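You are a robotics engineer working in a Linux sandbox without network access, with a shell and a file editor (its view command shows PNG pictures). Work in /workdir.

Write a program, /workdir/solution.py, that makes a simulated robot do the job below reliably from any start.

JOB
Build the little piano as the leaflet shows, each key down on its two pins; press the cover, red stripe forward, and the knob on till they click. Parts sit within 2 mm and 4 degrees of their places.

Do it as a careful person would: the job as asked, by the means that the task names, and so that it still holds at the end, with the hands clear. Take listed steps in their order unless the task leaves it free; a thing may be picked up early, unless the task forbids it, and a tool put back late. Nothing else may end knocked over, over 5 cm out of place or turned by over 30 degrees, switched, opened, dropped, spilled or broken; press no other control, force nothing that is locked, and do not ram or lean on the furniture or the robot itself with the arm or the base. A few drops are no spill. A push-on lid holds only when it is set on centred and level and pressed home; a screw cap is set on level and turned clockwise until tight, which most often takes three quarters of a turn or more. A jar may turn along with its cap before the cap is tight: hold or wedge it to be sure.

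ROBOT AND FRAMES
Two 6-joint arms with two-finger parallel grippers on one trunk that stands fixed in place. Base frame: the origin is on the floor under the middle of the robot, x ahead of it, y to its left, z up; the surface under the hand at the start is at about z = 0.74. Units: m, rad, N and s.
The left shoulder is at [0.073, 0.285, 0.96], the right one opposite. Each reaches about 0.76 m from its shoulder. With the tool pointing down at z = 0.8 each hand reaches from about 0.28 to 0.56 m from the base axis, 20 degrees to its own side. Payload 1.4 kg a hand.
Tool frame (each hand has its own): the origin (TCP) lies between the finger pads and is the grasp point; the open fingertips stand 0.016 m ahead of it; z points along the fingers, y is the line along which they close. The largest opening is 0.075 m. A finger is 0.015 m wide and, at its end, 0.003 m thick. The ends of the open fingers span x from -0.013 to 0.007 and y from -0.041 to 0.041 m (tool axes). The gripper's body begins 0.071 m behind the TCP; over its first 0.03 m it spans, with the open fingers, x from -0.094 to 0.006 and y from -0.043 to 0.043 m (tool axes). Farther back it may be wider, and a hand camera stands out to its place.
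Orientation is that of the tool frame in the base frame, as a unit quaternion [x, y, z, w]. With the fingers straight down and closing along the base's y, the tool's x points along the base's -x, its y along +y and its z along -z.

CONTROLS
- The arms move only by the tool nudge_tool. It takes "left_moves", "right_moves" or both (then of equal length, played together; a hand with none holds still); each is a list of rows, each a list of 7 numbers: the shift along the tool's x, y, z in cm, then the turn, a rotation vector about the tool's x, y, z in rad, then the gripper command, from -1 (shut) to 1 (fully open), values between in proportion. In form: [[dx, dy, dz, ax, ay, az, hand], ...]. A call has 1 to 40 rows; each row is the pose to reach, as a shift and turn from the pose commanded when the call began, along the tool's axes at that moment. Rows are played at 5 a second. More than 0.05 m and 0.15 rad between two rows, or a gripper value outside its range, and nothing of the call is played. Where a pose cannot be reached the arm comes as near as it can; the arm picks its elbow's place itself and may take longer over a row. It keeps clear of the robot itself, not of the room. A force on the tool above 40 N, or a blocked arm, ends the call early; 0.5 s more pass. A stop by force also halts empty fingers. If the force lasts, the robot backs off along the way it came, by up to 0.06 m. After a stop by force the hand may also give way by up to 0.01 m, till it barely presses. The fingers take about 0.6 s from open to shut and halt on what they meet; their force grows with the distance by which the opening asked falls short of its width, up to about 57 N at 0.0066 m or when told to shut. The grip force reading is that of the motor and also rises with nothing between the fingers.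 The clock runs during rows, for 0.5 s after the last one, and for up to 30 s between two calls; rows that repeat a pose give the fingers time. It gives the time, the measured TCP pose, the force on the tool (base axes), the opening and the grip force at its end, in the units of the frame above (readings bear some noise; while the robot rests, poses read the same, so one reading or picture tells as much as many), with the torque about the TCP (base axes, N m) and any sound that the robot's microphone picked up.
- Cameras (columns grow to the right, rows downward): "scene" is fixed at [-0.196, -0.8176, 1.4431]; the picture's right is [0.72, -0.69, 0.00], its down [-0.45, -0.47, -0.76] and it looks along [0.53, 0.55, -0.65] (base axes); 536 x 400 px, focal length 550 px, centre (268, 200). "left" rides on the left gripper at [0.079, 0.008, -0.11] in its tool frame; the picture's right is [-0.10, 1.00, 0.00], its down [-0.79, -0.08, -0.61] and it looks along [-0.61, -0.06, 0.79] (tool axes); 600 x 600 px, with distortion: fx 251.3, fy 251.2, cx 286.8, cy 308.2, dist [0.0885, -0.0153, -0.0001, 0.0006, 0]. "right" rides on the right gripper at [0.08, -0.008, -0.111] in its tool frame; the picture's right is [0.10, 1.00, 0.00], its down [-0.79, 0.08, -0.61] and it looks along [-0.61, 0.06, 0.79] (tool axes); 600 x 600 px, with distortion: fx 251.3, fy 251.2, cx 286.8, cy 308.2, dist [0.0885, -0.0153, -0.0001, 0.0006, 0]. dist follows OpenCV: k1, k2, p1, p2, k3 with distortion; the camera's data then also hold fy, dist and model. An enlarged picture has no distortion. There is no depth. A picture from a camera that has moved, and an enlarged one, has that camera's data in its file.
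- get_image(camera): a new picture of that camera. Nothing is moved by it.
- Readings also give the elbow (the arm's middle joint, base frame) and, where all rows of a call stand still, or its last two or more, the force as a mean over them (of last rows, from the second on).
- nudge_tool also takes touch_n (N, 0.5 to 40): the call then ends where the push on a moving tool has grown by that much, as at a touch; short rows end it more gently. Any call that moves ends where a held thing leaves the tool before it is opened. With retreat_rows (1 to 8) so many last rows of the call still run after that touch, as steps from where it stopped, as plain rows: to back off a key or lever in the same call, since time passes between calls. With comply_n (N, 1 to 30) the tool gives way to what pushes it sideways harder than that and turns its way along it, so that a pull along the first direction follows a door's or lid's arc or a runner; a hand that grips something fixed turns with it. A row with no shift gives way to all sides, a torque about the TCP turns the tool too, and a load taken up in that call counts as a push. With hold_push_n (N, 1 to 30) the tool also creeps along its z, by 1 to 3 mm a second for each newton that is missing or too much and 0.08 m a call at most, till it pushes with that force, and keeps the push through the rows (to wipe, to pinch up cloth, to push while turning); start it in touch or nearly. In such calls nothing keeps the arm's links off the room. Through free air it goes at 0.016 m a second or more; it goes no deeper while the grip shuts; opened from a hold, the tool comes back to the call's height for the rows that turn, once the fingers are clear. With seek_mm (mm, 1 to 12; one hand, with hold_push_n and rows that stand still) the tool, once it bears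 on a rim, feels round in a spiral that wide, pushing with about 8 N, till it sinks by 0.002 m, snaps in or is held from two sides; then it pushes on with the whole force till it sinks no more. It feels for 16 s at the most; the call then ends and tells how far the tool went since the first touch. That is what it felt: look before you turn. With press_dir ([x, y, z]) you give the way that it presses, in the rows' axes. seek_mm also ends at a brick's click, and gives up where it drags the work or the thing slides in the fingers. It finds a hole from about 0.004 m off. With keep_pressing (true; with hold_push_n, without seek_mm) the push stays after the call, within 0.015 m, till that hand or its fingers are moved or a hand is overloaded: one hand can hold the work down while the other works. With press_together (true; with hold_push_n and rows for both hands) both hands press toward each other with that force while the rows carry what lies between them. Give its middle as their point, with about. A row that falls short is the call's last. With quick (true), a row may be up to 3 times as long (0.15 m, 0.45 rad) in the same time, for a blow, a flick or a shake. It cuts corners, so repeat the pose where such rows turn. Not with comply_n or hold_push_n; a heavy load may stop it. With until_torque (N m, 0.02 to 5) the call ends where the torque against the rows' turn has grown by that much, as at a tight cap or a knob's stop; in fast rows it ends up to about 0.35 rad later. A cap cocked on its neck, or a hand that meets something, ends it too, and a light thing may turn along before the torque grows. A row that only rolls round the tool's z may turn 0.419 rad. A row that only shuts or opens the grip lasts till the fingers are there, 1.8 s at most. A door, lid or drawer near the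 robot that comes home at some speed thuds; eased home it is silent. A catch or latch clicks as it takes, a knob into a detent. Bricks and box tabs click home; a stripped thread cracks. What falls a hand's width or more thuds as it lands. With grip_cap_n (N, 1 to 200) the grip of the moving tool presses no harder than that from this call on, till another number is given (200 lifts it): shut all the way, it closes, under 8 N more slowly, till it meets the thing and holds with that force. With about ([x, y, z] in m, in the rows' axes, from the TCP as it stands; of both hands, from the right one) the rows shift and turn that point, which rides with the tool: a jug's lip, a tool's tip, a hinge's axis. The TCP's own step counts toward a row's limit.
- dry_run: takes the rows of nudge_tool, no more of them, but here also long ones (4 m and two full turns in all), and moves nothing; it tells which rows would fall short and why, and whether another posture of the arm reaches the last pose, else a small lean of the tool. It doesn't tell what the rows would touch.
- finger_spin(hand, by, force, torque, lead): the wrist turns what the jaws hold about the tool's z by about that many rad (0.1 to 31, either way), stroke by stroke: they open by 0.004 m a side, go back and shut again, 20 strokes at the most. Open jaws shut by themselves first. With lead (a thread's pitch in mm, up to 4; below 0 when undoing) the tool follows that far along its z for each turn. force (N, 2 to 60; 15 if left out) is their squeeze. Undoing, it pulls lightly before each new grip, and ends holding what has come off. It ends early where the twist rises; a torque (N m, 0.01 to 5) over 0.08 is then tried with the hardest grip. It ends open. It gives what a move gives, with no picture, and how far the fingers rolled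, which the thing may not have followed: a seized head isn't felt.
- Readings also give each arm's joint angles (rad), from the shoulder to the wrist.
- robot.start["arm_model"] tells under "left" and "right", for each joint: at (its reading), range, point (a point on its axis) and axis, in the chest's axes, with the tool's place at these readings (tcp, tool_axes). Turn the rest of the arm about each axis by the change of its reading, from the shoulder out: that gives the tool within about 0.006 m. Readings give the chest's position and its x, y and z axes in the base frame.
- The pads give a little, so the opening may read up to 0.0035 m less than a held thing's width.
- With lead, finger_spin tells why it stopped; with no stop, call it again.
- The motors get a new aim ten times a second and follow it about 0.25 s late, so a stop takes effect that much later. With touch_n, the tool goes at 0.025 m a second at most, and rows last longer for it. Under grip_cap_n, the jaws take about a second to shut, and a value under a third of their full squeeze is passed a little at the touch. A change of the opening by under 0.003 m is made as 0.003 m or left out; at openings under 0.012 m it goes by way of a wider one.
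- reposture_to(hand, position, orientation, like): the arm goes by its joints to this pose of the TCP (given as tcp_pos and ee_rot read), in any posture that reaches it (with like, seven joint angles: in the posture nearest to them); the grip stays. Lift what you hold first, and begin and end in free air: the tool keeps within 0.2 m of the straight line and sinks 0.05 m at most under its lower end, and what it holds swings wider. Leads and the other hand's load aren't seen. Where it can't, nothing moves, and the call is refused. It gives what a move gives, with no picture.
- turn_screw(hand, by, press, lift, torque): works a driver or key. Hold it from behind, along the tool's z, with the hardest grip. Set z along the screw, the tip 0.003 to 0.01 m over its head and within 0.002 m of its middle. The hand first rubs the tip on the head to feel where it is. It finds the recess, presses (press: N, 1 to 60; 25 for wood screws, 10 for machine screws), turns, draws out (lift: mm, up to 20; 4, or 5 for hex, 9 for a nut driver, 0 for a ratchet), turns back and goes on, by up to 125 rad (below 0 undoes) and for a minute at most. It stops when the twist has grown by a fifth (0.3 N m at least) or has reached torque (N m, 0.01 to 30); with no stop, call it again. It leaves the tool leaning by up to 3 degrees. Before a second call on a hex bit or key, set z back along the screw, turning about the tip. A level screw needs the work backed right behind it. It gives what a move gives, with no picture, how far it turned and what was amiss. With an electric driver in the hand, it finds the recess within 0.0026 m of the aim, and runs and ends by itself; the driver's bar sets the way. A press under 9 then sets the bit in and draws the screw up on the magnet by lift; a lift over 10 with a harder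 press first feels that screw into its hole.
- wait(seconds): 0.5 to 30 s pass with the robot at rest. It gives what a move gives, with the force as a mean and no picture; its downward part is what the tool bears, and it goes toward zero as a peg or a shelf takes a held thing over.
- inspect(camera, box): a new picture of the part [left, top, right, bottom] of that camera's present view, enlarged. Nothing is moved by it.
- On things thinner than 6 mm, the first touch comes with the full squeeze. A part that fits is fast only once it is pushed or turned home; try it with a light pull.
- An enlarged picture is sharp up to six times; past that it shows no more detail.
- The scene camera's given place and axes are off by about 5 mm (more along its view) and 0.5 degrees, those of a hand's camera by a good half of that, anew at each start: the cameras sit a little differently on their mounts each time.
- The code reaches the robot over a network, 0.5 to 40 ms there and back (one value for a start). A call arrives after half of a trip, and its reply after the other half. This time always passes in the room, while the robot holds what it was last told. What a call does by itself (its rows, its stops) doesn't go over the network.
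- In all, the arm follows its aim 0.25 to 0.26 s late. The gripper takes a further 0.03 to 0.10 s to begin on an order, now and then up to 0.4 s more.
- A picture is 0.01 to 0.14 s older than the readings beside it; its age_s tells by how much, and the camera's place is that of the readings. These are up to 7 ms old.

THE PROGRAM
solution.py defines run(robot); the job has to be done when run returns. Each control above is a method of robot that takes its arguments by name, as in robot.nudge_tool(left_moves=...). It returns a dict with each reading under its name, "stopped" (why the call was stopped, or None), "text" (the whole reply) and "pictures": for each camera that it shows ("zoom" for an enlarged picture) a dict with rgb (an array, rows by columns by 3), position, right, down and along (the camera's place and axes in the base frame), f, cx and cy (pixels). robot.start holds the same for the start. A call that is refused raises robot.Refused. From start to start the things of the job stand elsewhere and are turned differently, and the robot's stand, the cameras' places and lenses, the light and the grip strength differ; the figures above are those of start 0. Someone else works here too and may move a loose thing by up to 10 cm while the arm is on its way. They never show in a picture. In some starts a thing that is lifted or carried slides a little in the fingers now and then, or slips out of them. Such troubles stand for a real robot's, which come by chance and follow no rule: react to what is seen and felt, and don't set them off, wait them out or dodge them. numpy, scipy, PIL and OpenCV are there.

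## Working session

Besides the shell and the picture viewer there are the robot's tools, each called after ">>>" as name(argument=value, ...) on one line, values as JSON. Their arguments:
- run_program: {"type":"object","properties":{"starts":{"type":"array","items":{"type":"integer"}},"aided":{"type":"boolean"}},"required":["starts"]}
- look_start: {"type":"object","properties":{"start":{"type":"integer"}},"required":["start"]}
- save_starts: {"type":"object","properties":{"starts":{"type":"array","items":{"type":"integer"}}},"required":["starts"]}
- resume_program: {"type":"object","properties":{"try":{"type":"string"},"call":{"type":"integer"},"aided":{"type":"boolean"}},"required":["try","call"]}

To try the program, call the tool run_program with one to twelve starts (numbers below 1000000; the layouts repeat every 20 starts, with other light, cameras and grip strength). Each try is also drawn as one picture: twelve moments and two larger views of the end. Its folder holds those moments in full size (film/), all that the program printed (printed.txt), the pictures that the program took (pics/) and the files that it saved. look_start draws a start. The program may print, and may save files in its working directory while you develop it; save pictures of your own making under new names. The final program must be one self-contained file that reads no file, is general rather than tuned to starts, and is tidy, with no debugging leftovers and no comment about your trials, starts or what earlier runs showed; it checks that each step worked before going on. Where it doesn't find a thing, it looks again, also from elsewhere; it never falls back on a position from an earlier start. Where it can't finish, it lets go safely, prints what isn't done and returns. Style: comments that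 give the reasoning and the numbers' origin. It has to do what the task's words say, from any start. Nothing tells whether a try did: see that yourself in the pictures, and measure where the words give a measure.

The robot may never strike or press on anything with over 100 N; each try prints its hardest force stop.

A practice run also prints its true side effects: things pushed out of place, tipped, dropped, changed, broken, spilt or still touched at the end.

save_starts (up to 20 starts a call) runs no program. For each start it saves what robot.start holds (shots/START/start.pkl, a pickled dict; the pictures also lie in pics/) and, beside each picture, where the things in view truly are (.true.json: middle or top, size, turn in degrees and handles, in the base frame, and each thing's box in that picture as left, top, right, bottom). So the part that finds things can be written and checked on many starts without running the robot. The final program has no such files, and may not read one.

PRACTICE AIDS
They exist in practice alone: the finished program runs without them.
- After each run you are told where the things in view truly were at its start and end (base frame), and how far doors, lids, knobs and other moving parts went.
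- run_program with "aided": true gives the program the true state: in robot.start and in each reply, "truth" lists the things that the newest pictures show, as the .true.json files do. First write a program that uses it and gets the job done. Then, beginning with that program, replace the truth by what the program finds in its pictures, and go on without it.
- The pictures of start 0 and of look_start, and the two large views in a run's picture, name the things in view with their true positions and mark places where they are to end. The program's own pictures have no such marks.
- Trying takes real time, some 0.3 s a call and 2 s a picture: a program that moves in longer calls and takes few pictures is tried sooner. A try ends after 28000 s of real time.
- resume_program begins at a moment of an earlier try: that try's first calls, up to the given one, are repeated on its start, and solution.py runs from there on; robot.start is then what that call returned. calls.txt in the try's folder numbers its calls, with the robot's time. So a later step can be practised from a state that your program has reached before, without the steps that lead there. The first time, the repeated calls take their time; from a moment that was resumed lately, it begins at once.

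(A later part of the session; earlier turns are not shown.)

```bash
cd /workdir; cat src/d_*.py src/e_*.py
```

```text
# ----------------------------------------------------------------------------------------
# The things. Their measures were taken from close-ups with the hand cameras.
# ----------------------------------------------------------------------------------------

TABLE = 740.
LEVEL = TABLE + 4           # of the trays' floors, and of the bed on its feet
RIM = 7.                    # how far a tray's rim reaches up into a key that is wedged on it


def bed_shape():
    """The origin lies on its underside, below the middle of the key row; y points to the rear."""
    bed = Shape(4.)
    for block in ((-139.8, -95, -90.8, 92, 0, 35), (95, 107.8, -90.8, 92, 0, 35),       # cheeks
                  (-131, 103, 80, 92, 0, 35), (-131, 103, -90.8, 87, 0, 14)):           # back wall, floor
        bed.add(box(*(np.array(block) + [2, -2] * 3)), BLUE, rounded=2.)
    bed.add(box(-94, 94, -76, -18, 13, 15.3), FELT, edges="top")
    bed.add(box(-94, 94, 52, 75, 13, 15.3), FELT, edges="top")
    bed.add(box(-94, 94, -8, 40, 13, 14.5), BOARD, edges="top")
    for k in range(8):
        bed.add(drum((k - 3.5) * 23.5, -83, 4, 13, 14.1, 8), NOTE + k % 7, edges="top")
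    return bed


def finger_shape(side):
    """A finger with its pad at y = 0; side is 1 or -1. Levels: z, far x, pad's y, back's y."""
    levels = [np.array([(x, side * y, z) for x in (far, 6) for y in (pad, back)])
              for z, far, pad, back in ((16, -4.4, 0, 2.8), (8.7, -11.7, 0, 4.2), (-10.8, -28.3, 0.6, 7.6),
                                        (-40, -49.6, 2, 19.8), (-60, -62, 2, 28))]
    finger = Shape(1.)
    for i in range(4):
        finger.add(np.vstack(levels[i:i + 2]), GRIPPER, edges="all" if i < 3 else "none")
    return finger


FINGERS = finger_shape(1), finger_shape(-1)
PALM = (Shape(1.).add(box(-94, 7, -66, 66, -85, -59), GRIPPER, edges="none")
        .add(box(-94, 13, -45, 45, -200, -85), GRIPPER, edges="none"))


def gripper(opening):
    return [(FINGERS[0], shift(y=opening / 2)), (FINGERS[1], shift(y=-opening / 2)), (PALM, np.eye(4))]


PITCH = 23.5                # of the white keys. C to E share their rear width by fifths, F to B by sevenths.
HEAD_X = (np.arange(8) - 3.5) * PITCH
FIFTH, SEVENTH = 3 * PITCH / 5, 4 * PITCH / 7
TAIL_X = np.r_[-4 * PITCH + FIFTH * np.array([0.5, 2.5, 4.5]),
               -PITCH + SEVENTH * np.array([0.5, 2.5, 4.5, 6.5]), HEAD_X[7]]
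TAIL_WIDTH = np.array([FIFTH] * 3 + [SEVENTH] * 4 + [PITCH])
SHARP_X = np.r_[-4 * PITCH + FIFTH * np.array([1.5, 3.5]), -PITCH + SEVENTH * np.array([1.5, 3.5, 5.5])]


KEY_LEVEL, KEY_HEIGHT, CHEEK_TOP = 15.3, 16., 35.       # the keys rest on felt
REAR_PIN, FRONT_PIN, SHARP_PIN = 64., -60., -26.        # the pins' y
LABEL_Y = -74.2
REAR_TIP, FRONT_TIP, PEG_TIP, SHAFT_TIP = 36., 26.7, 44., 46.


class Part:
    """A kind of loose part. Its frame has the origin on its underside, and y toward the rear.

    holes: x and y of each hole, and how far its pin stands above the part's seat.
    hold: the point between the fingertips when it is gripped; width: its width there.
    beside: the top of what lies under the fingers at its seat, in the bed's frame.
    """

    def __init__(self, name, shape, holes, hold, width, beside):
        self.name, self.shape, self.hold, self.width, self.beside = name, shape, np.array(hold, float), width, beside
        self.holes, self.pins = np.array(holes) * [1, 1, 0], np.array(holes)[:, 2]
        self.body = [(shape, np.eye(4))]
        self.low, self.high = shape.corners.min(0), shape.corners.max(0)
        self.middle, self.size = (self.low + self.high) / 2, self.high - self.low
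        self.round = len(holes) == 1
        self.long_axis = np.eye(3)[0 if self.size[0] > 100 else 1]
        self.outline = np.array([(x, y, 0) for x in np.linspace(self.low[0], self.high[0], 2 + int(self.size[0] / 15))
                                 for y in np.linspace(self.low[1], self.high[1], 2 + int(self.size[1] / 15))])


def white_key(k, name):
    """The origin lies on the tail's middle line. Neighbours are 1.1 mm apart."""
    head, tail, x = (PITCH - 1.1) / 2, (TAIL_WIDTH[k] - 1.1) / 2, HEAD_X[k] - TAIL_X[k]
    top = KEY_HEIGHT
    shape = Shape(2.5).add(box(x - head, x + head, -88, -40.3, 0, top), WHITE)
    shape.add(box(-tail, tail, -41, 77, 0, top), WHITE)
    shape.add(drum(x, LABEL_Y, 8, top - 1, top + 0.05, 16), NOTE + k % 7, edges="top")
    shape.add(drum(0, REAR_PIN, 2.15, top - 1, top + 0.05, 8), BLACK, edges="top")
    holes = [(0, REAR_PIN, REAR_TIP - KEY_LEVEL), (x, FRONT_PIN, FRONT_TIP - KEY_LEVEL)]
    # C, F and top C go in beside a cheek or a tail, which leaves no room for a finger: they are
    # held near the top, so that the pins have hold of them before they are let go.
    beside = {0: CHEEK_TOP, 3: KEY_LEVEL + top, 7: CHEEK_TOP}.get(k, KEY_LEVEL)
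    return Part(name, shape, holes, (0, 5, 9.5 if beside > KEY_LEVEL else 5), 2 * tail, beside)


def sharp_key():
    cap = np.vstack([box(-6, 6, -38.9, 46.8, 16, 16)[::2], box(-4.65, 4.65, -33.6, 46.8, 27.6, 27.6)[::2]])
    shape = Shape(2.).add(box(-6.1, 6.1, -39, 76.8, 0, KEY_HEIGHT), GLOSS).add(cap, CAP)
    shape.add(drum(0, REAR_PIN, 2.3, KEY_HEIGHT - 1, KEY_HEIGHT + 0.05, 20), BLACK, edges="top")
    holes = [(0, REAR_PIN, REAR_TIP - KEY_LEVEL), (0, SHARP_PIN, FRONT_TIP - KEY_LEVEL)]
    return Part("sharp", shape, holes, (0, 14, 10), 12., KEY_LEVEL + KEY_HEIGHT)


def key_cover():
    shape = Shape(3.).add(box(-108.5, 108.5, -19.7, 19.7, 0, 20.3), BLUE)
    shape.add(box(-104.8, 104.8, -19.3, -13.3, 19, 20.35), STRIPE, edges="top")
    holes = [(x, 0, PEG_TIP - CHEEK_TOP) for x in (-101.5, 101.5)]
    return Part("cover", shape, holes, (0, 0, 10), 40., KEY_LEVEL + 27.5)


def volume_knob():
    rings = np.vstack([drum(0, 0, 11.75, 0, 0, 20)[::2], drum(0, 0, 11., 16.9, 16.9, 20)[::2]])
    return Part("knob", Shape(1.5).add(rings, ORANGE), [(0, 0, SHAFT_TIP - CHEEK_TOP)], (0, 0, 6), 22.5, CHEEK_TOP)


BED, BED_MIDDLE = bed_shape(), np.array([-16., 0, 0])
BED_OUTLINE = np.array([(x, y, 0) for x in np.linspace(-140, 108, 18) for y in np.linspace(-91, 92, 14)])
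WHITES = [white_key(k, name) for k, name in enumerate(["C", "D", "E", "F", "G", "A", "B", "top C"])]
SHARP, COVER, KNOB = sharp_key(), key_cover(), volume_knob()
PUSH_FITS = COVER, KNOB
SHARP_PROFILE = np.array([(0, -39, 0), (0, -39, 16), (0, -33.6, 27.6), (0, 46.8, 27.6), (0, 76.8, 16)])
# The leaflet's order: each part with its seat in the bed's frame.
STEPS = ([(key, shift(x, 0, KEY_LEVEL)) for key, x in zip(WHITES, TAIL_X)]
         + [(SHARP, shift(x, 0, KEY_LEVEL)) for x in SHARP_X]
         + [(COVER, shift(-0.3, 72, CHEEK_TOP)), (KNOB, shift(-117.5, -17.3, CHEEK_TOP))])


# ----------------------------------------------------------------------------------------
# The arms
# ----------------------------------------------------------------------------------------

# Link lengths and joint ranges as robot.start["arm_model"] gives them. Both arms are counted
# alike here: joint 1 is the bearing of the arm's plane, joint 6 is 0 with the camera inward.
SHOULDER_OUT, UPPER_ARM, FOREARM, ELBOW_OUT, WRIST = 20., 264., 245., 60.1, 74.
HAND = (43.8, 0., 166.3)
LOW = np.array([-2.5, -1.53, 0.04, -1.53, -1.53, -2.05])
HIGH = np.array([2.5, 2.05, 3.05, 1.53, 1.53, 2.05])
FORE = math.hypot(FOREARM, ELBOW_OUT)
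# The hand cameras' design places in the tool frame.
MOUNT = {"left": twist([80.05, 7.8, -111.5, -28.45 * DEG, -31.38 * DEG, 91.75 * DEG]),
         "right": twist([80.05, -7.8, -111.5, -30.58 * DEG, -27.75 * DEG, 81.07 * DEG])}
FULL_OPENING = 75.
CLEAR_HEIGHT = LEVEL + 100      # for the TCP: a held part then passes 15 mm over the finished piano
# How far each joint's command can move before the joint follows (rad), from its lag in slow moves.
DEAD_BAND = np.array([8, 24, 12, 12, 11, 11]) * 1e-3
SIDEWAYS = np.array([1, 0, 0, 0, -1, 1])        # joints that a lift does not move; so signed, they cancel
# The robot keeps these outmost points of a hand off its platform and its shoulder's column.
# Points and limits were fitted to the answers of dry_run, and hold within about 15 mm.
HAND_HULL = np.array([(x, side * y, z) for x, y, z in ((-108, 52, -56), (-16, 74, -89), (103, 0, -119), (0, 35, 5))
                      for side in (-1, 1)])
PLATFORM_FRONT, PLATFORM_TOP, COLUMN_RADIUS, COLUMN_TOP = 150., 870., 43., 1046.


class Slipped(Exception):
    """The held part has left the fingers."""


class Arm:
    def __init__(self, robot, side):
        self.robot, self.side = robot, side
        start, model = robot.start, robot.start["arm_model"][side]
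        chest = 1000 * np.array(start["chest position"])
        self.base = chest + 1000 * np.array([*model["point"][0][:2], model["point"][1][2]])
        self.offsets = np.zeros(6)          # true joint angles less the motors' readings
        self.mount = MOUNT[side].copy()
        self.sag = np.zeros(6)              # what the commands need beyond the dead bands
        self.grip = 1.
        self.part = self.grasp = None       # what it holds, and the tool's pose in that part's frame
        self.gripped = 0.                   # the opening at which it took hold
        self.clicks, self.halted = 0, False
        self.note(start)
        self.command = self.read.copy()

    # -- kinematics

    def forward(self, q):
        return (shift(*self.base) @ turn(z=q[0]) @ shift(SHOULDER_OUT) @ turn(y=q[1])
                @ shift(z=UPPER_ARM) @ turn(y=q[2]) @ shift(-ELBOW_OUT, 0, FOREARM) @ turn(y=q[3])
                @ shift(z=WRIST) @ turn(x=-q[4]) @ turn(z=q[5]) @ shift(*HAND))

    def solve(self, T):
        """Joint angles (elbow up) for a tool pose, and the shoulder's distance from joint 4."""
        x, z = T[:3, 0], T[:3, 2]
        wrist = T[:3, 3] - HAND[0] * x - HAND[2] * z - self.base
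        q1 = math.atan2(wrist[1], wrist[0])
        c, s = math.cos(q1), math.sin(q1)
        lean = math.atan2(c * z[0] + s * z[1], z[2]) % (2 * math.pi)
        out = math.hypot(wrist[0], wrist[1]) - WRIST * math.sin(lean) - SHOULDER_OUT
        up = wrist[2] - WRIST * math.cos(lean)
        span = math.hypot(out, up)
        L = min(max(span, 20.), UPPER_ARM + FORE - 1e-3)
        q2 = math.atan2(out, up) - math.acos((UPPER_ARM ** 2 + L * L - FORE ** 2) / (2 * UPPER_ARM * L))
        q3 = (math.acos((L * L - UPPER_ARM ** 2 - FORE ** 2) / (2 * UPPER_ARM * FORE))
              + math.atan2(ELBOW_OUT, FOREARM))
        q5 = math.asin(min(1., max(-1., c * z[1] - s * z[0])))
        u = (c * math.cos(lean), s * math.cos(lean), -math.sin(lean))
        y = T[:3, 1]
        q6 = math.atan2(-(y[0] * u[0] + y[1] * u[1] + y[2] * u[2]), x[0] * u[0] + x[1] * u[1] + x[2] * u[2])
        return np.array([q1, q2, q3, lean - q2 - q3, q5, q6]), span

    def joints(self, T):
        """The motor angles that truly bring the tool to T."""
        return self.solve(T)[0] - self.offsets

    def clearance(self, T):
        """The gap between the hand at T and the robot's own body."""
        x, y, z = apply(T, HAND_HULL).T
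        column = np.maximum(np.hypot(x - self.base[0], y - self.base[1]) - COLUMN_RADIUS, z - COLUMN_TOP)
        return min(column.min(), np.maximum(x - PLATFORM_FRONT, z - PLATFORM_TOP).min())

    def margin(self, T):
        """How much room the arm has to spare at T: 1 is plenty, below 0 is out of reach."""
        q, span = self.solve(T)
        q = q - self.offsets
        return min((510 - span) / 45, (min((q - LOW).min(), (HIGH - q).min()) - 0.06) / 0.2, (self.clearance(T) + 20) / 45)

    def viewpoint(self, point, distance, roll=0., slant=0., least_lean=0.):
        """A pose within reach that has point in the middle of the picture's free half.

        The tool leans outward as little as it can; roll turns the picture and slant looks from
        one side. None if there is no such pose.
        """
        bearing = math.atan2(point[1] - self.base[1], point[0] - self.base[0])
        sight = self.mount[:3, 3] + distance * unit([-0.25, 0, 1])
        for lean in np.arange(least_lean, 1., 0.07):
            T = (flat(*point, bearing) @ turn(y=math.pi - lean) @ turn(x=slant) @ turn(z=roll)
                 @ shift(*-sight))
            if self.margin(T) > 0.3:
                return T
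        return None

    # -- readings

    def note(self, reply):
        side = self.side
        self.read = pose(Rotation.from_quat(reply[side + "_ee_rot"]).as_matrix(),
                         1000 * np.array(reply[side + "_tcp_pos"]))
        self.q = self.solve(self.read)[0]
        self.width = 1000 * reply[side + "_grip_width"]
        self.reply = reply
        return reply

    @property
    def tool(self):
        return self.forward(self.q + self.offsets)

    @property
    def camera(self):
        return self.tool @ self.mount

    @property
    def load(self):
        return [(self.part.shape, self.tool @ inv(self.grasp))] if self.part else []

    def picture(self):
        return Picture(self.robot.get_image(camera=self.side)["pictures"][self.side])

    def enlarged(self, box):
        reply = self.robot.inspect(camera=self.side, box=[int(v) for v in box])
        return Picture(reply["pictures"]["zoom"])

    # -- moves

    def play(self, path, **options):
        """Runs through a list of motor angles; steps too long for one row are divided."""
        poses, q0 = [self.command], self.solve(self.command)[0]
        for q in np.clip(path, LOW, HIGH):
            step = untwist(inv(poses[-1]) @ self.forward(q))
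            rows = math.ceil(max(np.linalg.norm(step[:3]) / 44, np.linalg.norm(step[3:]) / 0.135, 0.5))
            poses += [self.forward(q0 + (q - q0) * (i + 1) / rows) for i in range(rows)]
            q0 = q
        for i in range(1, len(poses), 40):
            rows = [[*map(float, untwist(inv(self.command) @ T) * [.1, .1, .1, 1, 1, 1]), self.grip]
                    for T in poses[i:i + 40]]
            reply = self.note(self.robot.nudge_tool(**{self.side + "_moves": rows}, **options))
            self.command = poses[i:i + 40][-1]
            if 'short' in reply['text'] or reply['stopped'] or reply.get('heard'): log('PLAY', self.side, reply['stopped'], reply.get('heard'), self.width, [l[-90:] for l in reply['text'].split('\n') if 'short' in l])  #D
            self.clicks += "snap" in str(reply.get("heard")) or "click" in str(reply.get("heard"))
            self.halted = bool(reply["stopped"]) or "out of reach" in reply["text"]
            if self.halted or "hold_push_n" in options:
                self.resume()
            if self.part and self.width < self.gripped - 4:
                raise Slipped
            if self.halted:
                break

    def move(self, T, step=40.):
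        """Goes to T by the joints, but never below the straight line; step is a row's length."""
        q0, q1 = self.solve(self.command)[0], self.joints(T)
        A, B = self.forward(q0), self.forward(q1)
        rows = math.ceil(max(1.1 * np.linalg.norm(B[:3, 3] - A[:3, 3]) / step,
                             np.abs(q1 - q0).max() / 0.11, 1))
        path = []
        for t in np.arange(1, rows + 1) / rows:
            P = self.forward(q0 + t * (q1 - q0))
            P[2, 3] = max(P[2, 3], A[2, 3] + t * (B[2, 3] - A[2, 3]))
            path.append(self.solve(P)[0])
        self.play(path + [q1])

    def land(self, T, rise=14.):
        """Comes down onto T from a little above it.

        The joints stick and slip, so that small corrections fail. Arriving slowly, each joint
        from the same side every time, brings the tool within about a millimetre, and what is
        left over is learnt for the next landing.
        """
        q = self.joints(T)
        up = self.joints(shift(z=rise) @ T) - q
        side = np.where(SIDEWAYS, SIDEWAYS, np.sign(up))
        way = side * np.maximum(np.abs(up), 0.014)
        end = q + self.sag - side * DEAD_BAND
        path = [end + way + 2 * side * DEAD_BAND] * 3
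        path += [end + way * np.where(SIDEWAYS, max(0, 1.5 * t - 0.5), t) for t in np.linspace(1, 0, 13)]
        self.play(path + [end])
        if not self.halted:
            self.sag = np.clip(self.sag + 0.6 * (q - self.q), -0.03, 0.03)

    def settle(self, T, points, tolerance, tries=5):
        """Lands on T until the readings put the tool's points within tolerance (sideways, in height)."""
        for _ in range(tries):
            self.land(T)
            errors = apply(self.tool, points) - apply(T, points)
            log('   land', errors.ravel(), self.sag * 1e3, round(self.solve(T)[1]))  #D
            near = np.linalg.norm(errors[:, :2], axis=1).max() < tolerance[0] and abs(errors[:, 2].mean()) < tolerance[1]
            if near or self.halted:
                break

    def glide(self, T, step=2.):
        """Goes straight on to T; each joint that has to move is led by its dead band."""
        q, start = self.joints(T), self.tool
        moving = np.abs(q - self.q) > 0.003
        held, lead = self.solve(self.command)[0], self.sag + np.sign(q - self.q) * DEAD_BAND
        way = untwist(inv(start) @ T)
        rows = math.ceil(max(2, np.linalg.norm(way[:3]) / step, np.linalg.norm(way[3:]) / 0.025))
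        path = [np.where(moving, self.joints(blend(start, T, i / rows)) + lead, held) for i in range(rows + 1)]
        self.play(path + path[-1:])

    def jaws(self, opening):
        self.grip = float(np.clip(2 * opening / FULL_OPENING - 1, -1, 1))
        self.play([self.solve(self.command)[0]] * 4)

    def take(self, part, grasp):
        """Shuts the fingers on a part; False if there is nothing between them."""
        self.jaws(0)
        self.part, self.grasp, self.gripped = part if self.width > 6 else None, grasp, self.width
        return self.part is not None

    def press(self, force, **options):
        """Pushes straight down with force for four seconds."""
        down = [float(v) for v in -self.tool[2, :3]]
        self.play([self.solve(self.command)[0]] * 20, hold_push_n=force, press_dir=down, **options)

    def resume(self):
        """Makes the command known again after a stop or a press has changed it."""
        reply = self.robot.reposture_to(
            hand=self.side, position=[float(v) for v in self.read[:3, 3] / 1000],
            orientation=[float(v) for v in Rotation.from_matrix(self.read[:3, :3]).as_quat()],
            like=[float(v) for v in self.reply[self.side + "_joint angles"]])
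        self.command = self.read.copy()
        self.note(reply)


def downward(x, y, z, heading=0., pitch=0.):
    """A tool pose with the fingers down and the camera behind them, seen along heading.

    Pitch leans the fingers away from the camera's side.
    """
    return flat(x, y, z, heading) @ turn(y=math.pi) @ turn(y=-pitch)
```

```bash
cd /workdir; cat src/f_*.py src/g_*.py
```

```text
# ----------------------------------------------------------------------------------------
# Looking
# ----------------------------------------------------------------------------------------

WIDE, NARROW = (12, 8, 5, 3, 2), (5, 3, 2)      # search widths of a fit, in pixels
GOOD, FAIR = 0.55, 0.4                          # true fits meet well over half of their edges
WHITE_BAR = Pattern(Shape(9.).add(box(-8, 8, -88, 77, 0, 16), WHITE), 3., 45, math.pi)
DARK_BAR = Shape(9.).add(box(-7, 7, -39, 77, 0, 24), BLACK)
PATTERNS = [(WHITE_BAR, WHITES), (Pattern(COVER.shape, 4., 60), [COVER]), (Pattern(KNOB.shape, 3., 1), [KNOB]),
            (Pattern(DARK_BAR, 3., 36, math.pi, look=tint), [SHARP]), (Pattern(DARK_BAR, 3., 36, math.pi), [SHARP])]


def reversed_pose(part, T):
    return T @ shift(*part.middle) @ turn(z=math.pi) @ shift(*-part.middle)


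def covers(shape, T, point, margin):
    """Whether point lies over the outline of shape at T, grown by margin."""
    local = apply(inv(T), point)[..., :2]
    return ((local > shape.corners.min(0)[:2] - margin) & (local < shape.corners.max(0)[:2] + margin)).all(-1)


def hue(rgb):
    red_green, yellow_blue = rgb @ OPPONENT[:, 1:]
    return math.atan2(yellow_blue, red_green)


class Sighting:
    """A loose part that was seen. lead tells by how much it fitted better than the other way round."""

    def __init__(self, part, T, score):
        self.part, self.pose, self.score, self.lead, self.views = part, T, score, 1., 1
        self.refused = -math.inf            # the hand's clearance from the robot's body in a pick that fell short
        self.rim, self.prised = 0., 0       # the contrast of a tray's rim under it; how often it was prised off that

    @property
    def middle(self):
        return apply(self.pose, self.part.middle)

    @property
    def outline(self):
        """Points all over the floor that it covers."""
        return apply(self.pose, self.part.outline)[:, :2]

    @property
    def ends(self):
        return apply(self.pose, self.part.middle + np.outer([-0.45, 0.45], self.part.long_axis * self.part.size))


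class View:
    """What a hand camera shows from where it stands. Poses are in the base frame."""

    def __init__(self, arm):
        self.arm, self.camera, self.picture = arm, arm.camera, arm.picture()
        self.hand = [(shape, inv(arm.mount) @ P) for shape, P in gripper(arm.width)]

    def blockers(self, others):
        return self.hand + [(shape, inv(self.camera) @ P) for shape, P in others]

    def pixels(self, points):
        return self.picture.pixels(apply(inv(self.camera), points))

    def shows(self, points):
        local = apply(inv(self.camera), points)
        return (self.picture.inside(self.pixels(points), 6) & (local[:, 2] > 25)
                & (cast(self.hand, local)[0] > local[:, 2]))

    def close_up(self, points, margin=14):
        """An enlarged picture of the part of the view that holds points."""
        pixels = np.clip(self.pixels(points), 0, 600)
        half = np.clip(np.ptp(pixels, axis=0).max() / 2 + margin, 50, 220)
        middle = np.clip((pixels.min(0) + pixels.max(0)) / 2, half, 600 - half)
        return self.arm.enlarged(np.r_[middle - half, middle + half])

    def fit(self, body, guess, spread, others=(), reaches=WIDE, starts=(np.eye(4),), pivot=(0, 0, 0), pictures=None):
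        """The best of the fits that begin at guess moved by each of starts."""
        others, guess = self.blockers(others), inv(self.camera) @ guess
        best = None
        for start in starts:
            fit = Fit(pictures or [self.picture], body, guess, spread, others, reaches, pivot, guess @ start)
            if best is None or fit.score > best.score:
                best = fit
            if best.score > 0.85:
                break
        best.seen, best.pose = best.pose, self.camera @ best.pose
        return best

    def search(self, pattern, point, radius, count, least, others=()):
        return [T for _, T in pattern.search(self.picture, self.camera, self.blockers(others),
                                             np.array([*point[:2], LEVEL]), radius, count, least)]

    def find_bed(self, body, point, radius, others=()):
        """The best fit of the bed, with what is on it, among the likely places near point."""
        starts = [shift(x) for x in (0, -10, 10)]
        places = self.search(Pattern(merged(body), 4., 48), point, radius, 2, 0.35, others)
        fits = [self.fit(body, T, [20, 20, 15, .08, .08, .1], others, (16, *WIDE), starts) for T in places]
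        return max((fit for fit in fits if fit.score > GOOD), key=lambda fit: fit.score, default=None)

    def read_label(self, T):
        """The white keys that may lie along the bar found at T, by their label, with their poses."""
        x, y = np.meshgrid(np.arange(-24., 25), np.arange(-110., 111))
        strip = self.picture.colours(self.pixels(apply(T, np.dstack([x, y + WHITE_BAR.middle[1], KEY_HEIGHT + 0 * x]))))
        r = np.hypot(*np.ogrid[-11:12, -11:12])
        disc, around = r < 7.5, (r > 8.5) & (r < 11)
        response = cv2.filter2D(strip.min(2), -1, around / around.sum() - disc / disc.sum())
        at = np.unravel_index(np.where((np.abs(y) > 40) & (np.abs(x) < 12), response, -999)[11:-11].argmax(),
                              (len(y) - 22, x.shape[1]))
        patch = strip[at[0]:at[0] + 23, at[1] - 11:at[1] + 12]
        colour = np.median(patch[disc & (r > 4.5)], axis=0) / (np.percentile(patch[r > 8.5], 80, axis=0) + 1)
        note = np.argmin([abs(wrap(hue(colour) - hue(c / COLOURS[WHITE]))) for c in COLOURS[NOTE:]])
        along = y[at[0] + 11, 0]
        label = T @ flat(x[0, at[1]], along + WHITE_BAR.middle[1], 0, math.pi * (along > 0))
        return [(key, label @ shift(-key.holes[1, 0], -LABEL_Y)) for key in WHITES[note::7]]

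    def fit_lying(self, part, guess, others=(), slides=(0,), pictures=None, reaches=WIDE):
        """Fits a part that lies about flat. A sharp's edges tell little of its height and tilt."""
        height, tilt = (2, 0.012) if part is SHARP else (3, 0.025)
        spread = np.r_[8 + 12 * part.long_axis[:2], height, tilt, tilt, 1e-3 if part.round else 0.08]
        starts = [shift(*slide * part.long_axis) for slide in slides]
        fit = self.fit(part.body, guess, spread, others, reaches, starts, part.middle, pictures)
        return Sighting(part, fit.pose, fit.score)

    def hole_darkness(self, picture, T, size=1.):
        """How much darker than all around it a face is at T (log of brightness).

        A key's hole, or one of size times its width, gives 0.15 or more, a plain face less than 0.05.
        """
        x, y = np.meshgrid(np.arange(-9, 9.1, 0.5), np.arange(-12, 12.1, 0.5))
        points = apply(inv(self.camera) @ T, size * np.dstack([x, y, 0 * x]))
        look = cv2.GaussianBlur(np.log(picture.colours(picture.pixels(points)).mean(2) + 12), (0, 0), 1.5)
        ring = [(round(7 * math.cos(a)), round(7 * math.sin(a))) for a in np.arange(8) * 45 * DEG]
        around = np.min([np.roll(look, step, (0, 1)) for step in ring], axis=0)
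        return max(0., (around - look)[(np.abs(x) < 2.6) & (np.abs(y) < 4.1)].max())

    def rim_steps(self, part, T, reach):
        """The colour steps along a key at T, around its rear hole, up to reach to its left and right."""
        x, y = np.meshgrid(np.arange(part.width / 2 + 2.5, reach), REAR_PIN + np.arange(-12, 7, 0.5))
        steps = []
        for side in (-1, 1):
            points = apply(T, np.dstack([side * x, y, RIM + 0 * x]))
            look = tone(self.picture.colours(self.pixels(points)))
            clear = cv2.erode(self.shows(points.reshape(-1, 3)).reshape(x.shape).astype(np.uint8), np.ones((9, 5)))
            steps.append(((look[6:] - look[:-6]) * clear[3:-3, :, None]).sum(1) / (clear[3:-3].sum(1)[:, None] + 1))
        return steps

    def rim_contrast(self, part, T):
        """How clearly one line runs in under a key's rear hole and out on its other side."""
        left, right = self.rim_steps(part, T, 30)
        return math.sqrt(max(0., *((left * np.roll(right, k, 0)).sum(1).max() for k in range(-4, 5))))

    def clutter(self, spot):
        """Points within 10 mm of spot that differ in colour from the floor. Shadows differ by less than 0.1."""
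        low, high = spot.part.low - 10, spot.part.high + 10
        points = apply(spot.pose, [(x, y, 0) for x in np.arange(low[0], high[0], 3) for y in np.arange(low[1], high[1], 3)])
        held = [(Shape(9.).add(box(*np.c_[low + 6, high - 6].ravel()), WHITE), P) for _, P in self.arm.load]
        points = points[self.shows(points) & (cast(self.blockers(held), apply(inv(self.camera), points))[1] == 2 * FLOOR)]
        if not len(points):
            return []
        colours = tone(self.picture.colours(self.pixels(points)[None]))[0, :, 1:]
        return list(points[np.linalg.norm(colours - np.median(colours, axis=0), axis=1) > 0.12, :2])

    def likely_slips(self, picture, T, pivot, most_swing):
        """Moves of a sharp at T that put its crosswise edges on steps in the picture; the best first.

        Its long edges are no guide, since those of the slots behind it look just like them.
        """
        T = inv(self.camera) @ T
        edges = SHARP_PROFILE[cast([(SHARP.shape, T)], apply(T, SHARP_PROFILE))[0] > apply(T, SHARP_PROFILE)[:, 2] - 1]
        look = cv2.GaussianBlur(np.log(picture.rgb.mean(2) + 12), (0, 0), 2 * picture.scale, sigmaY=0.5 * picture.scale)
        steps = np.tanh(np.abs(np.gradient(look, axis=0)) * picture.scale / 0.15)
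        slides = np.stack(np.meshgrid(0, np.arange(-14, 14, 0.3), np.arange(-8, 8, 0.4)), -1).reshape(-1, 3)
        merits, moves = [], []
        for angle in np.arange(-most_swing, most_swing + 0.005, 0.01):
            swing = shift(*pivot) @ turn(x=angle) @ shift(*-pivot)
            pixels = picture.pixels(apply(T, apply(swing, edges) + slides[:, None])).astype(np.float32)
            merit = cv2.remap(steps, pixels[..., 0], pixels[..., 1], cv2.INTER_LINEAR).sum(1) - 0.03 * np.abs(slides[:, 2])
            merits.append(merit.max())
            moves.append(shift(*slides[merit.argmax()]) @ swing)
        return [moves[i] for i in np.argsort(merits)[::-1] if merits[i] == max(merits[max(0, i - 2):i + 3])]

    def examine(self, part, guess, others, slides):
        """Fits a part in a close-up. A sharp is tried both ways round; its hole shows its rear."""
        pictures = [self.close_up(apply(guess, part.shape.corners))]
        ways = [guess, reversed_pose(part, guess)] if part is SHARP else [guess]
        tried = [self.fit_lying(part, T, others, slides, pictures, (8, 6, 4, 3, 2)) for T in ways]
        seen = tried[0]
        if part is SHARP:
            merits = [self.hole_darkness(pictures[0], way.pose @ shift(0, REAR_PIN, KEY_HEIGHT)) + 0.3 * way.score
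                      for way in tried]
            seen = tried[np.argmax(merits)]
            seen.lead = np.ptp(merits)
        keep('examine', self, pictures, part.name, guess, seen.pose, [seen.score, seen.lead])  #D
        return seen

    def loose_parts(self, point, radius, wanted, others):
        """Sightings of the wanted parts that lie wholly in view within radius of point."""
        found, failed = [], []
        for pattern, parts in PATTERNS:
            if not any(part in wanted for part in parts):
                continue
            for T in self.search(pattern, point, radius, 9 if parts[0] in (SHARP, WHITES[0]) else 3, 0.45, others):
                middle = apply(T, pattern.middle)
                if (any(covers(seen.part.shape, seen.pose, middle, 2) for seen in found)
                        or any(np.linalg.norm(middle - place) < 8 for place in failed)):
                    continue
                if parts is WHITES:
                    tried = [self.fit_lying(key, P, others) for key, P in self.read_label(T)]
                elif parts[0] is COVER:
                    tried = [self.fit_lying(COVER, P @ shift(y=dy), others, (0, -12, 12))       # seen aslant, it seems shifted
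                             for P in (T, reversed_pose(COVER, T)) for dy in (0, -15, 15)]
                elif parts[0] is KNOB:
                    tried = [self.examine(KNOB, T, others, (0,))]
                elif self.shows(Sighting(SHARP, T, 0).ends).all():
                    tried = [self.examine(SHARP, T, others, (0, -10, 10))]
                else:
                    continue
                seen = max(tried, key=lambda seen: seen.score)
                if seen.score > GOOD and self.shows(seen.ends).all():
                    if not any(covers(other.part.shape, other.pose, seen.middle, 2) for other in found):
                        found.append(seen)
                elif parts[0] is SHARP:
                    failed.append(middle)
        return found


# ----------------------------------------------------------------------------------------
# Learning the robot's errors and where things lie
# ----------------------------------------------------------------------------------------

class Stuck(Exception):
    """The job cannot go on."""


class Bench:
    """The two arms and what is known of the table."""

    def __init__(self, robot):
        self.arms = [Arm(robot, "left"), Arm(robot, "right")]
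        self.bed = None                     # its pose in the base frame
        self.piano = [(BED, np.eye(4))]     # the bed and the parts that are on it
        self.loose = []                     # sightings
        self.random = np.random.default_rng(0)      # so that a try that has failed is not just repeated
        self.fallen = False                 # whether the part in work may lie any way up
        self.clutter = []                   # points on the trays where something unknown lies
        self.floors = []                    # outlines that are known to lie within a tray
        self.near, self.far = 0., math.inf  # x of the table's edge, and x beyond which the leaflet may stand

    @property
    def obstacles(self):
        return [(shape, self.bed @ P) for shape, P in self.piano]

    # -- getting about

    def other(self, arm):
        return self.arms[arm is self.arms[0]]

    def rise(self, arm, height):
        """Lifts the tool straight up to height, or as far as it can go."""
        T = arm.tool
        lifts = [dz for dz in np.linspace(height - T[2, 3], 0, 6) if dz > 3 and arm.margin(shift(z=dz) @ T) > 0]
        if lifts:
            arm.move(shift(z=lifts[0]) @ T, 20.)

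    def park(self, arm):
        rest = downward(260, math.copysign(430, arm.base[1]), 980)
        if np.linalg.norm(arm.tool[:3, 3] - rest[:3, 3]) > 50:
            self.rise(arm, CLEAR_HEIGHT)
            arm.move(rest)

    def go(self, arm, T):
        """Brings arm to T, over everything on the table, with the other arm out of the way."""
        self.park(self.other(arm))
        if np.linalg.norm((arm.tool - T)[:2, 3]) > 25:
            self.rise(arm, CLEAR_HEIGHT)
        arm.move(T)

    def look_at(self, point, distance=350., roll=0., slant=0., least_lean=0., arms=None):
        """A view of point from the nearer arm that can give one, or None."""
        for arm in sorted(arms or self.arms, key=lambda arm: np.linalg.norm(arm.base[:2] - point[:2])):
            T = arm.viewpoint((*point[:2], LEVEL + 10), distance, roll, slant, least_lean)
            if T is not None:
                self.go(arm, T)
                return View(arm)
        return None

    # -- the bed

    def seek_bed(self):
        """Looks for the bed where it was last, and then all over the room between the arms."""
        points = [(400, -30), (330, -150), (330, 100), (480, -150), (480, 100)]
        if self.bed is not None:
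            points.insert(0, self.bed[:2, 3])
        for roll in (0., 0.7):
            for point in points:
                view = self.look_at(np.array(point), roll=roll)
                fit = view and view.find_bed(self.piano, point, 200, view.arm.load)
                if fit:
                    self.bed = fit.pose
                    return
        raise Stuck("the key bed is not to be found")

    def fit_fingers(self, arm, close_ups):
        """The camera's true place on the hand, from the fingers' outlines. It is off by some mm."""
        guess, body = inv(MOUNT[arm.side]), gripper(arm.width)
        fits = [Fit(close_ups, body[:2], guess, [3, 3, 3, .005, .005, .005], [(PALM, guess)], (7, 5, 3, 2, 2),
                    MOUNT[arm.side][:3, 3], guess @ shift(dx, dy)) for dx in (-5, 0, 5) for dy in (-2, 2)]
        fit = max(fits, key=lambda fit: fit.shares.sum())
        log('fingers', arm.side, fit.shares * 100, brief(MOUNT[arm.side] @ fit.pose))  #D
        return inv(fit.pose)

    def bed_views(self, arm):
        """Motor angles with the bed's pose in the camera, from postures that differ in every joint."""
        views, close_ups = [], []
        for distance, roll, slant, lean in ((330, 0, 0, 0), (260, 0.8, 0.25, 0), (260, -0.8, -0.25, 0),
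                                            (300, 0, 0, 0.5), (230, -1.2, 0, 0), (230, 1.2, 0, 0)):
            middle = apply(self.bed, BED_MIDDLE)
            view = self.look_at(middle, distance, roll, slant, lean, [arm])
            fit = view and view.find_bed(self.piano, middle, 130)
            if fit:
                views.append((arm.q.copy(), fit.seen))
                self.bed = fit.pose
            if view and len(close_ups) < 4:
                close_ups.append(arm.enlarged((190, 230, 390, 430)))
            log('bed view', arm.side, fit and fit.score)  #D
        return views, self.fit_fingers(arm, close_ups)

    def calibrate(self):
        """Finds each joint's offset, such that all views of the bed agree on one level pose.

        The readings are up to 6 degrees off; afterwards the views agree within about a millimetre.
        If they do not, the bed has been moved in between, and they are taken again.
        """
        for _ in range(3):
            self.seek_bed()
            views, mounts = zip(*[self.bed_views(arm) for arm in self.arms])
            if min(map(len, views)) < 4:
                continue

            def mount(x, k):        # the fingers tell the turn less well than the place
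                return mounts[k] @ shift(z=150) @ twist(x[10 + 12 * k:16 + 12 * k]) @ shift(z=-150)

            def misfits(x):
                bed = inv(flat(x[0], x[1], LEVEL + x[3], x[2]))
                return np.array([untwist(bed @ arm.forward(q + x[4 + 12 * k:10 + 12 * k]) @ mount(x, k) @ seen)
                                 for k, arm in enumerate(self.arms) for q, seen in views[k]])

            spread = np.r_[1., ([0.04] * 6 + [0.5] * 3 + [0.006] * 3) * 2]
            x = least_squares(lambda x: np.r_[x[3:] / spread, (misfits(x) / [1.2, 1.2, 1, .004, .004, .004]).ravel()],
                              np.r_[self.bed[:2, 3], yaw_of(self.bed), np.zeros(25)], loss="soft_l1", x_scale="jac").x
            errors = np.linalg.norm(misfits(x)[:, :3], axis=1)
            log('calibrated', errors, x[3], x[4:10] * 1e3, x[16:22] * 1e3)  #D
            if np.sort(errors)[-2] < 4.5:
                for k, arm in enumerate(self.arms):
                    arm.offsets, arm.mount = x[4 + 12 * k:10 + 12 * k], mount(x, k)
                self.bed = flat(x[0], x[1], LEVEL + x[3], x[2])
                return
        raise Stuck("the views of the key bed do not agree")

    # -- the loose parts

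    def enter(self, seen):
        """Notes a sighting. One at the same place from another view confirms it."""
        for old in self.loose:
            if old.part is seen.part and np.linalg.norm(old.middle - seen.middle) < 8:
                self.loose.remove(old)
                seen.views += old.views
                if seen.part is SHARP:
                    seen.lead += math.copysign(old.lead, old.pose[:3, 1] @ seen.pose[:3, 1])
                    if seen.lead < 0:
                        seen.pose, seen.lead = old.pose, -seen.lead
                break
        self.loose.append(seen)

    def lose(self, seen):
        """Notes that a part has fallen or been upset near seen."""
        self.loose = [other for other in self.loose if other is not seen] + [seen]
        seen.views, self.fallen = 0, True

    def sightings(self, part):
        """Those seen from two places, which no picture on the leaflet can be; the surest first."""
        return sorted((seen for seen in self.loose if seen.part is part and seen.views > 1),
                      key=lambda seen: -seen.views - seen.score)

    def missing(self, parts):
        return [part for part in set(parts) if len(self.sightings(part)) < parts.count(part)]

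    def survey(self, point, wanted, **viewpoint):
        view = self.look_at(np.array(point), **viewpoint)
        if view:
            found = view.loose_parts(point, 210, wanted, self.obstacles)
            log('survey', np.array(point), viewpoint, *['%s%d/%d' % (s.part.name, 100 * s.score, 100 * s.lead) for s in found])  #D
            keep('survey', view, [view.picture], point)  #D
            for seen in found:
                self.enter(seen)

    @property
    def table(self):
        """Points from which all of the table within reach is seen."""
        return [np.array([x, self.bed[1, 3] + dy]) for dy in (-300, 300, 0, -450, 450) for x in (320, 480)]

    def seek(self, parts, places):
        """Looks over places, from one side after the other, till parts are found lying upright."""
        for viewpoint in ({}, dict(roll=1.2, distance=320.), dict(roll=-1.2, distance=320.),
                          dict(roll=0.7, slant=0.2, distance=300.)):
            for point in places:
                if self.missing(parts):
                    self.survey(point, self.missing(parts), **viewpoint)
            for seen in [seen for seen in self.loose if seen.views == 1]:
                if seen in self.loose and seen.part in self.missing(parts):
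                    self.survey(seen.middle[:2], self.missing(parts), **{**viewpoint, "distance": 280.})
        return not self.missing(parts)

    def take_stock(self):
        """Finds all parts. The trays lie about 0.3 m to either side of the bed."""
        x, y, _ = apply(self.bed, BED_MIDDLE)
        parts = [part for part, _ in STEPS]
        trays = [(x + dx, y + dy) for dy in (290, -300) for dx in (-50, 50)]
        if not self.seek(parts, trays) and not self.seek(parts, self.table):
            raise Stuck("not found: " + ", ".join(part.name for part in self.missing(parts)))
        self.loose = [seen for part in set(parts) for seen in self.sightings(part)[:parts.count(part)]]
        points = np.vstack([seen.outline for seen in self.loose])
        self.floors = [ConvexHull(side) for side in (points[points[:, 1] > y], points[points[:, 1] < y]) if len(side)]
        self.near = min(apply(self.bed, BED.corners)[:, 0].min(), points[:, 0].min() - 25)
        self.far = max([x + 180] + [seen.middle[0] + 45 for seen in self.loose])
```

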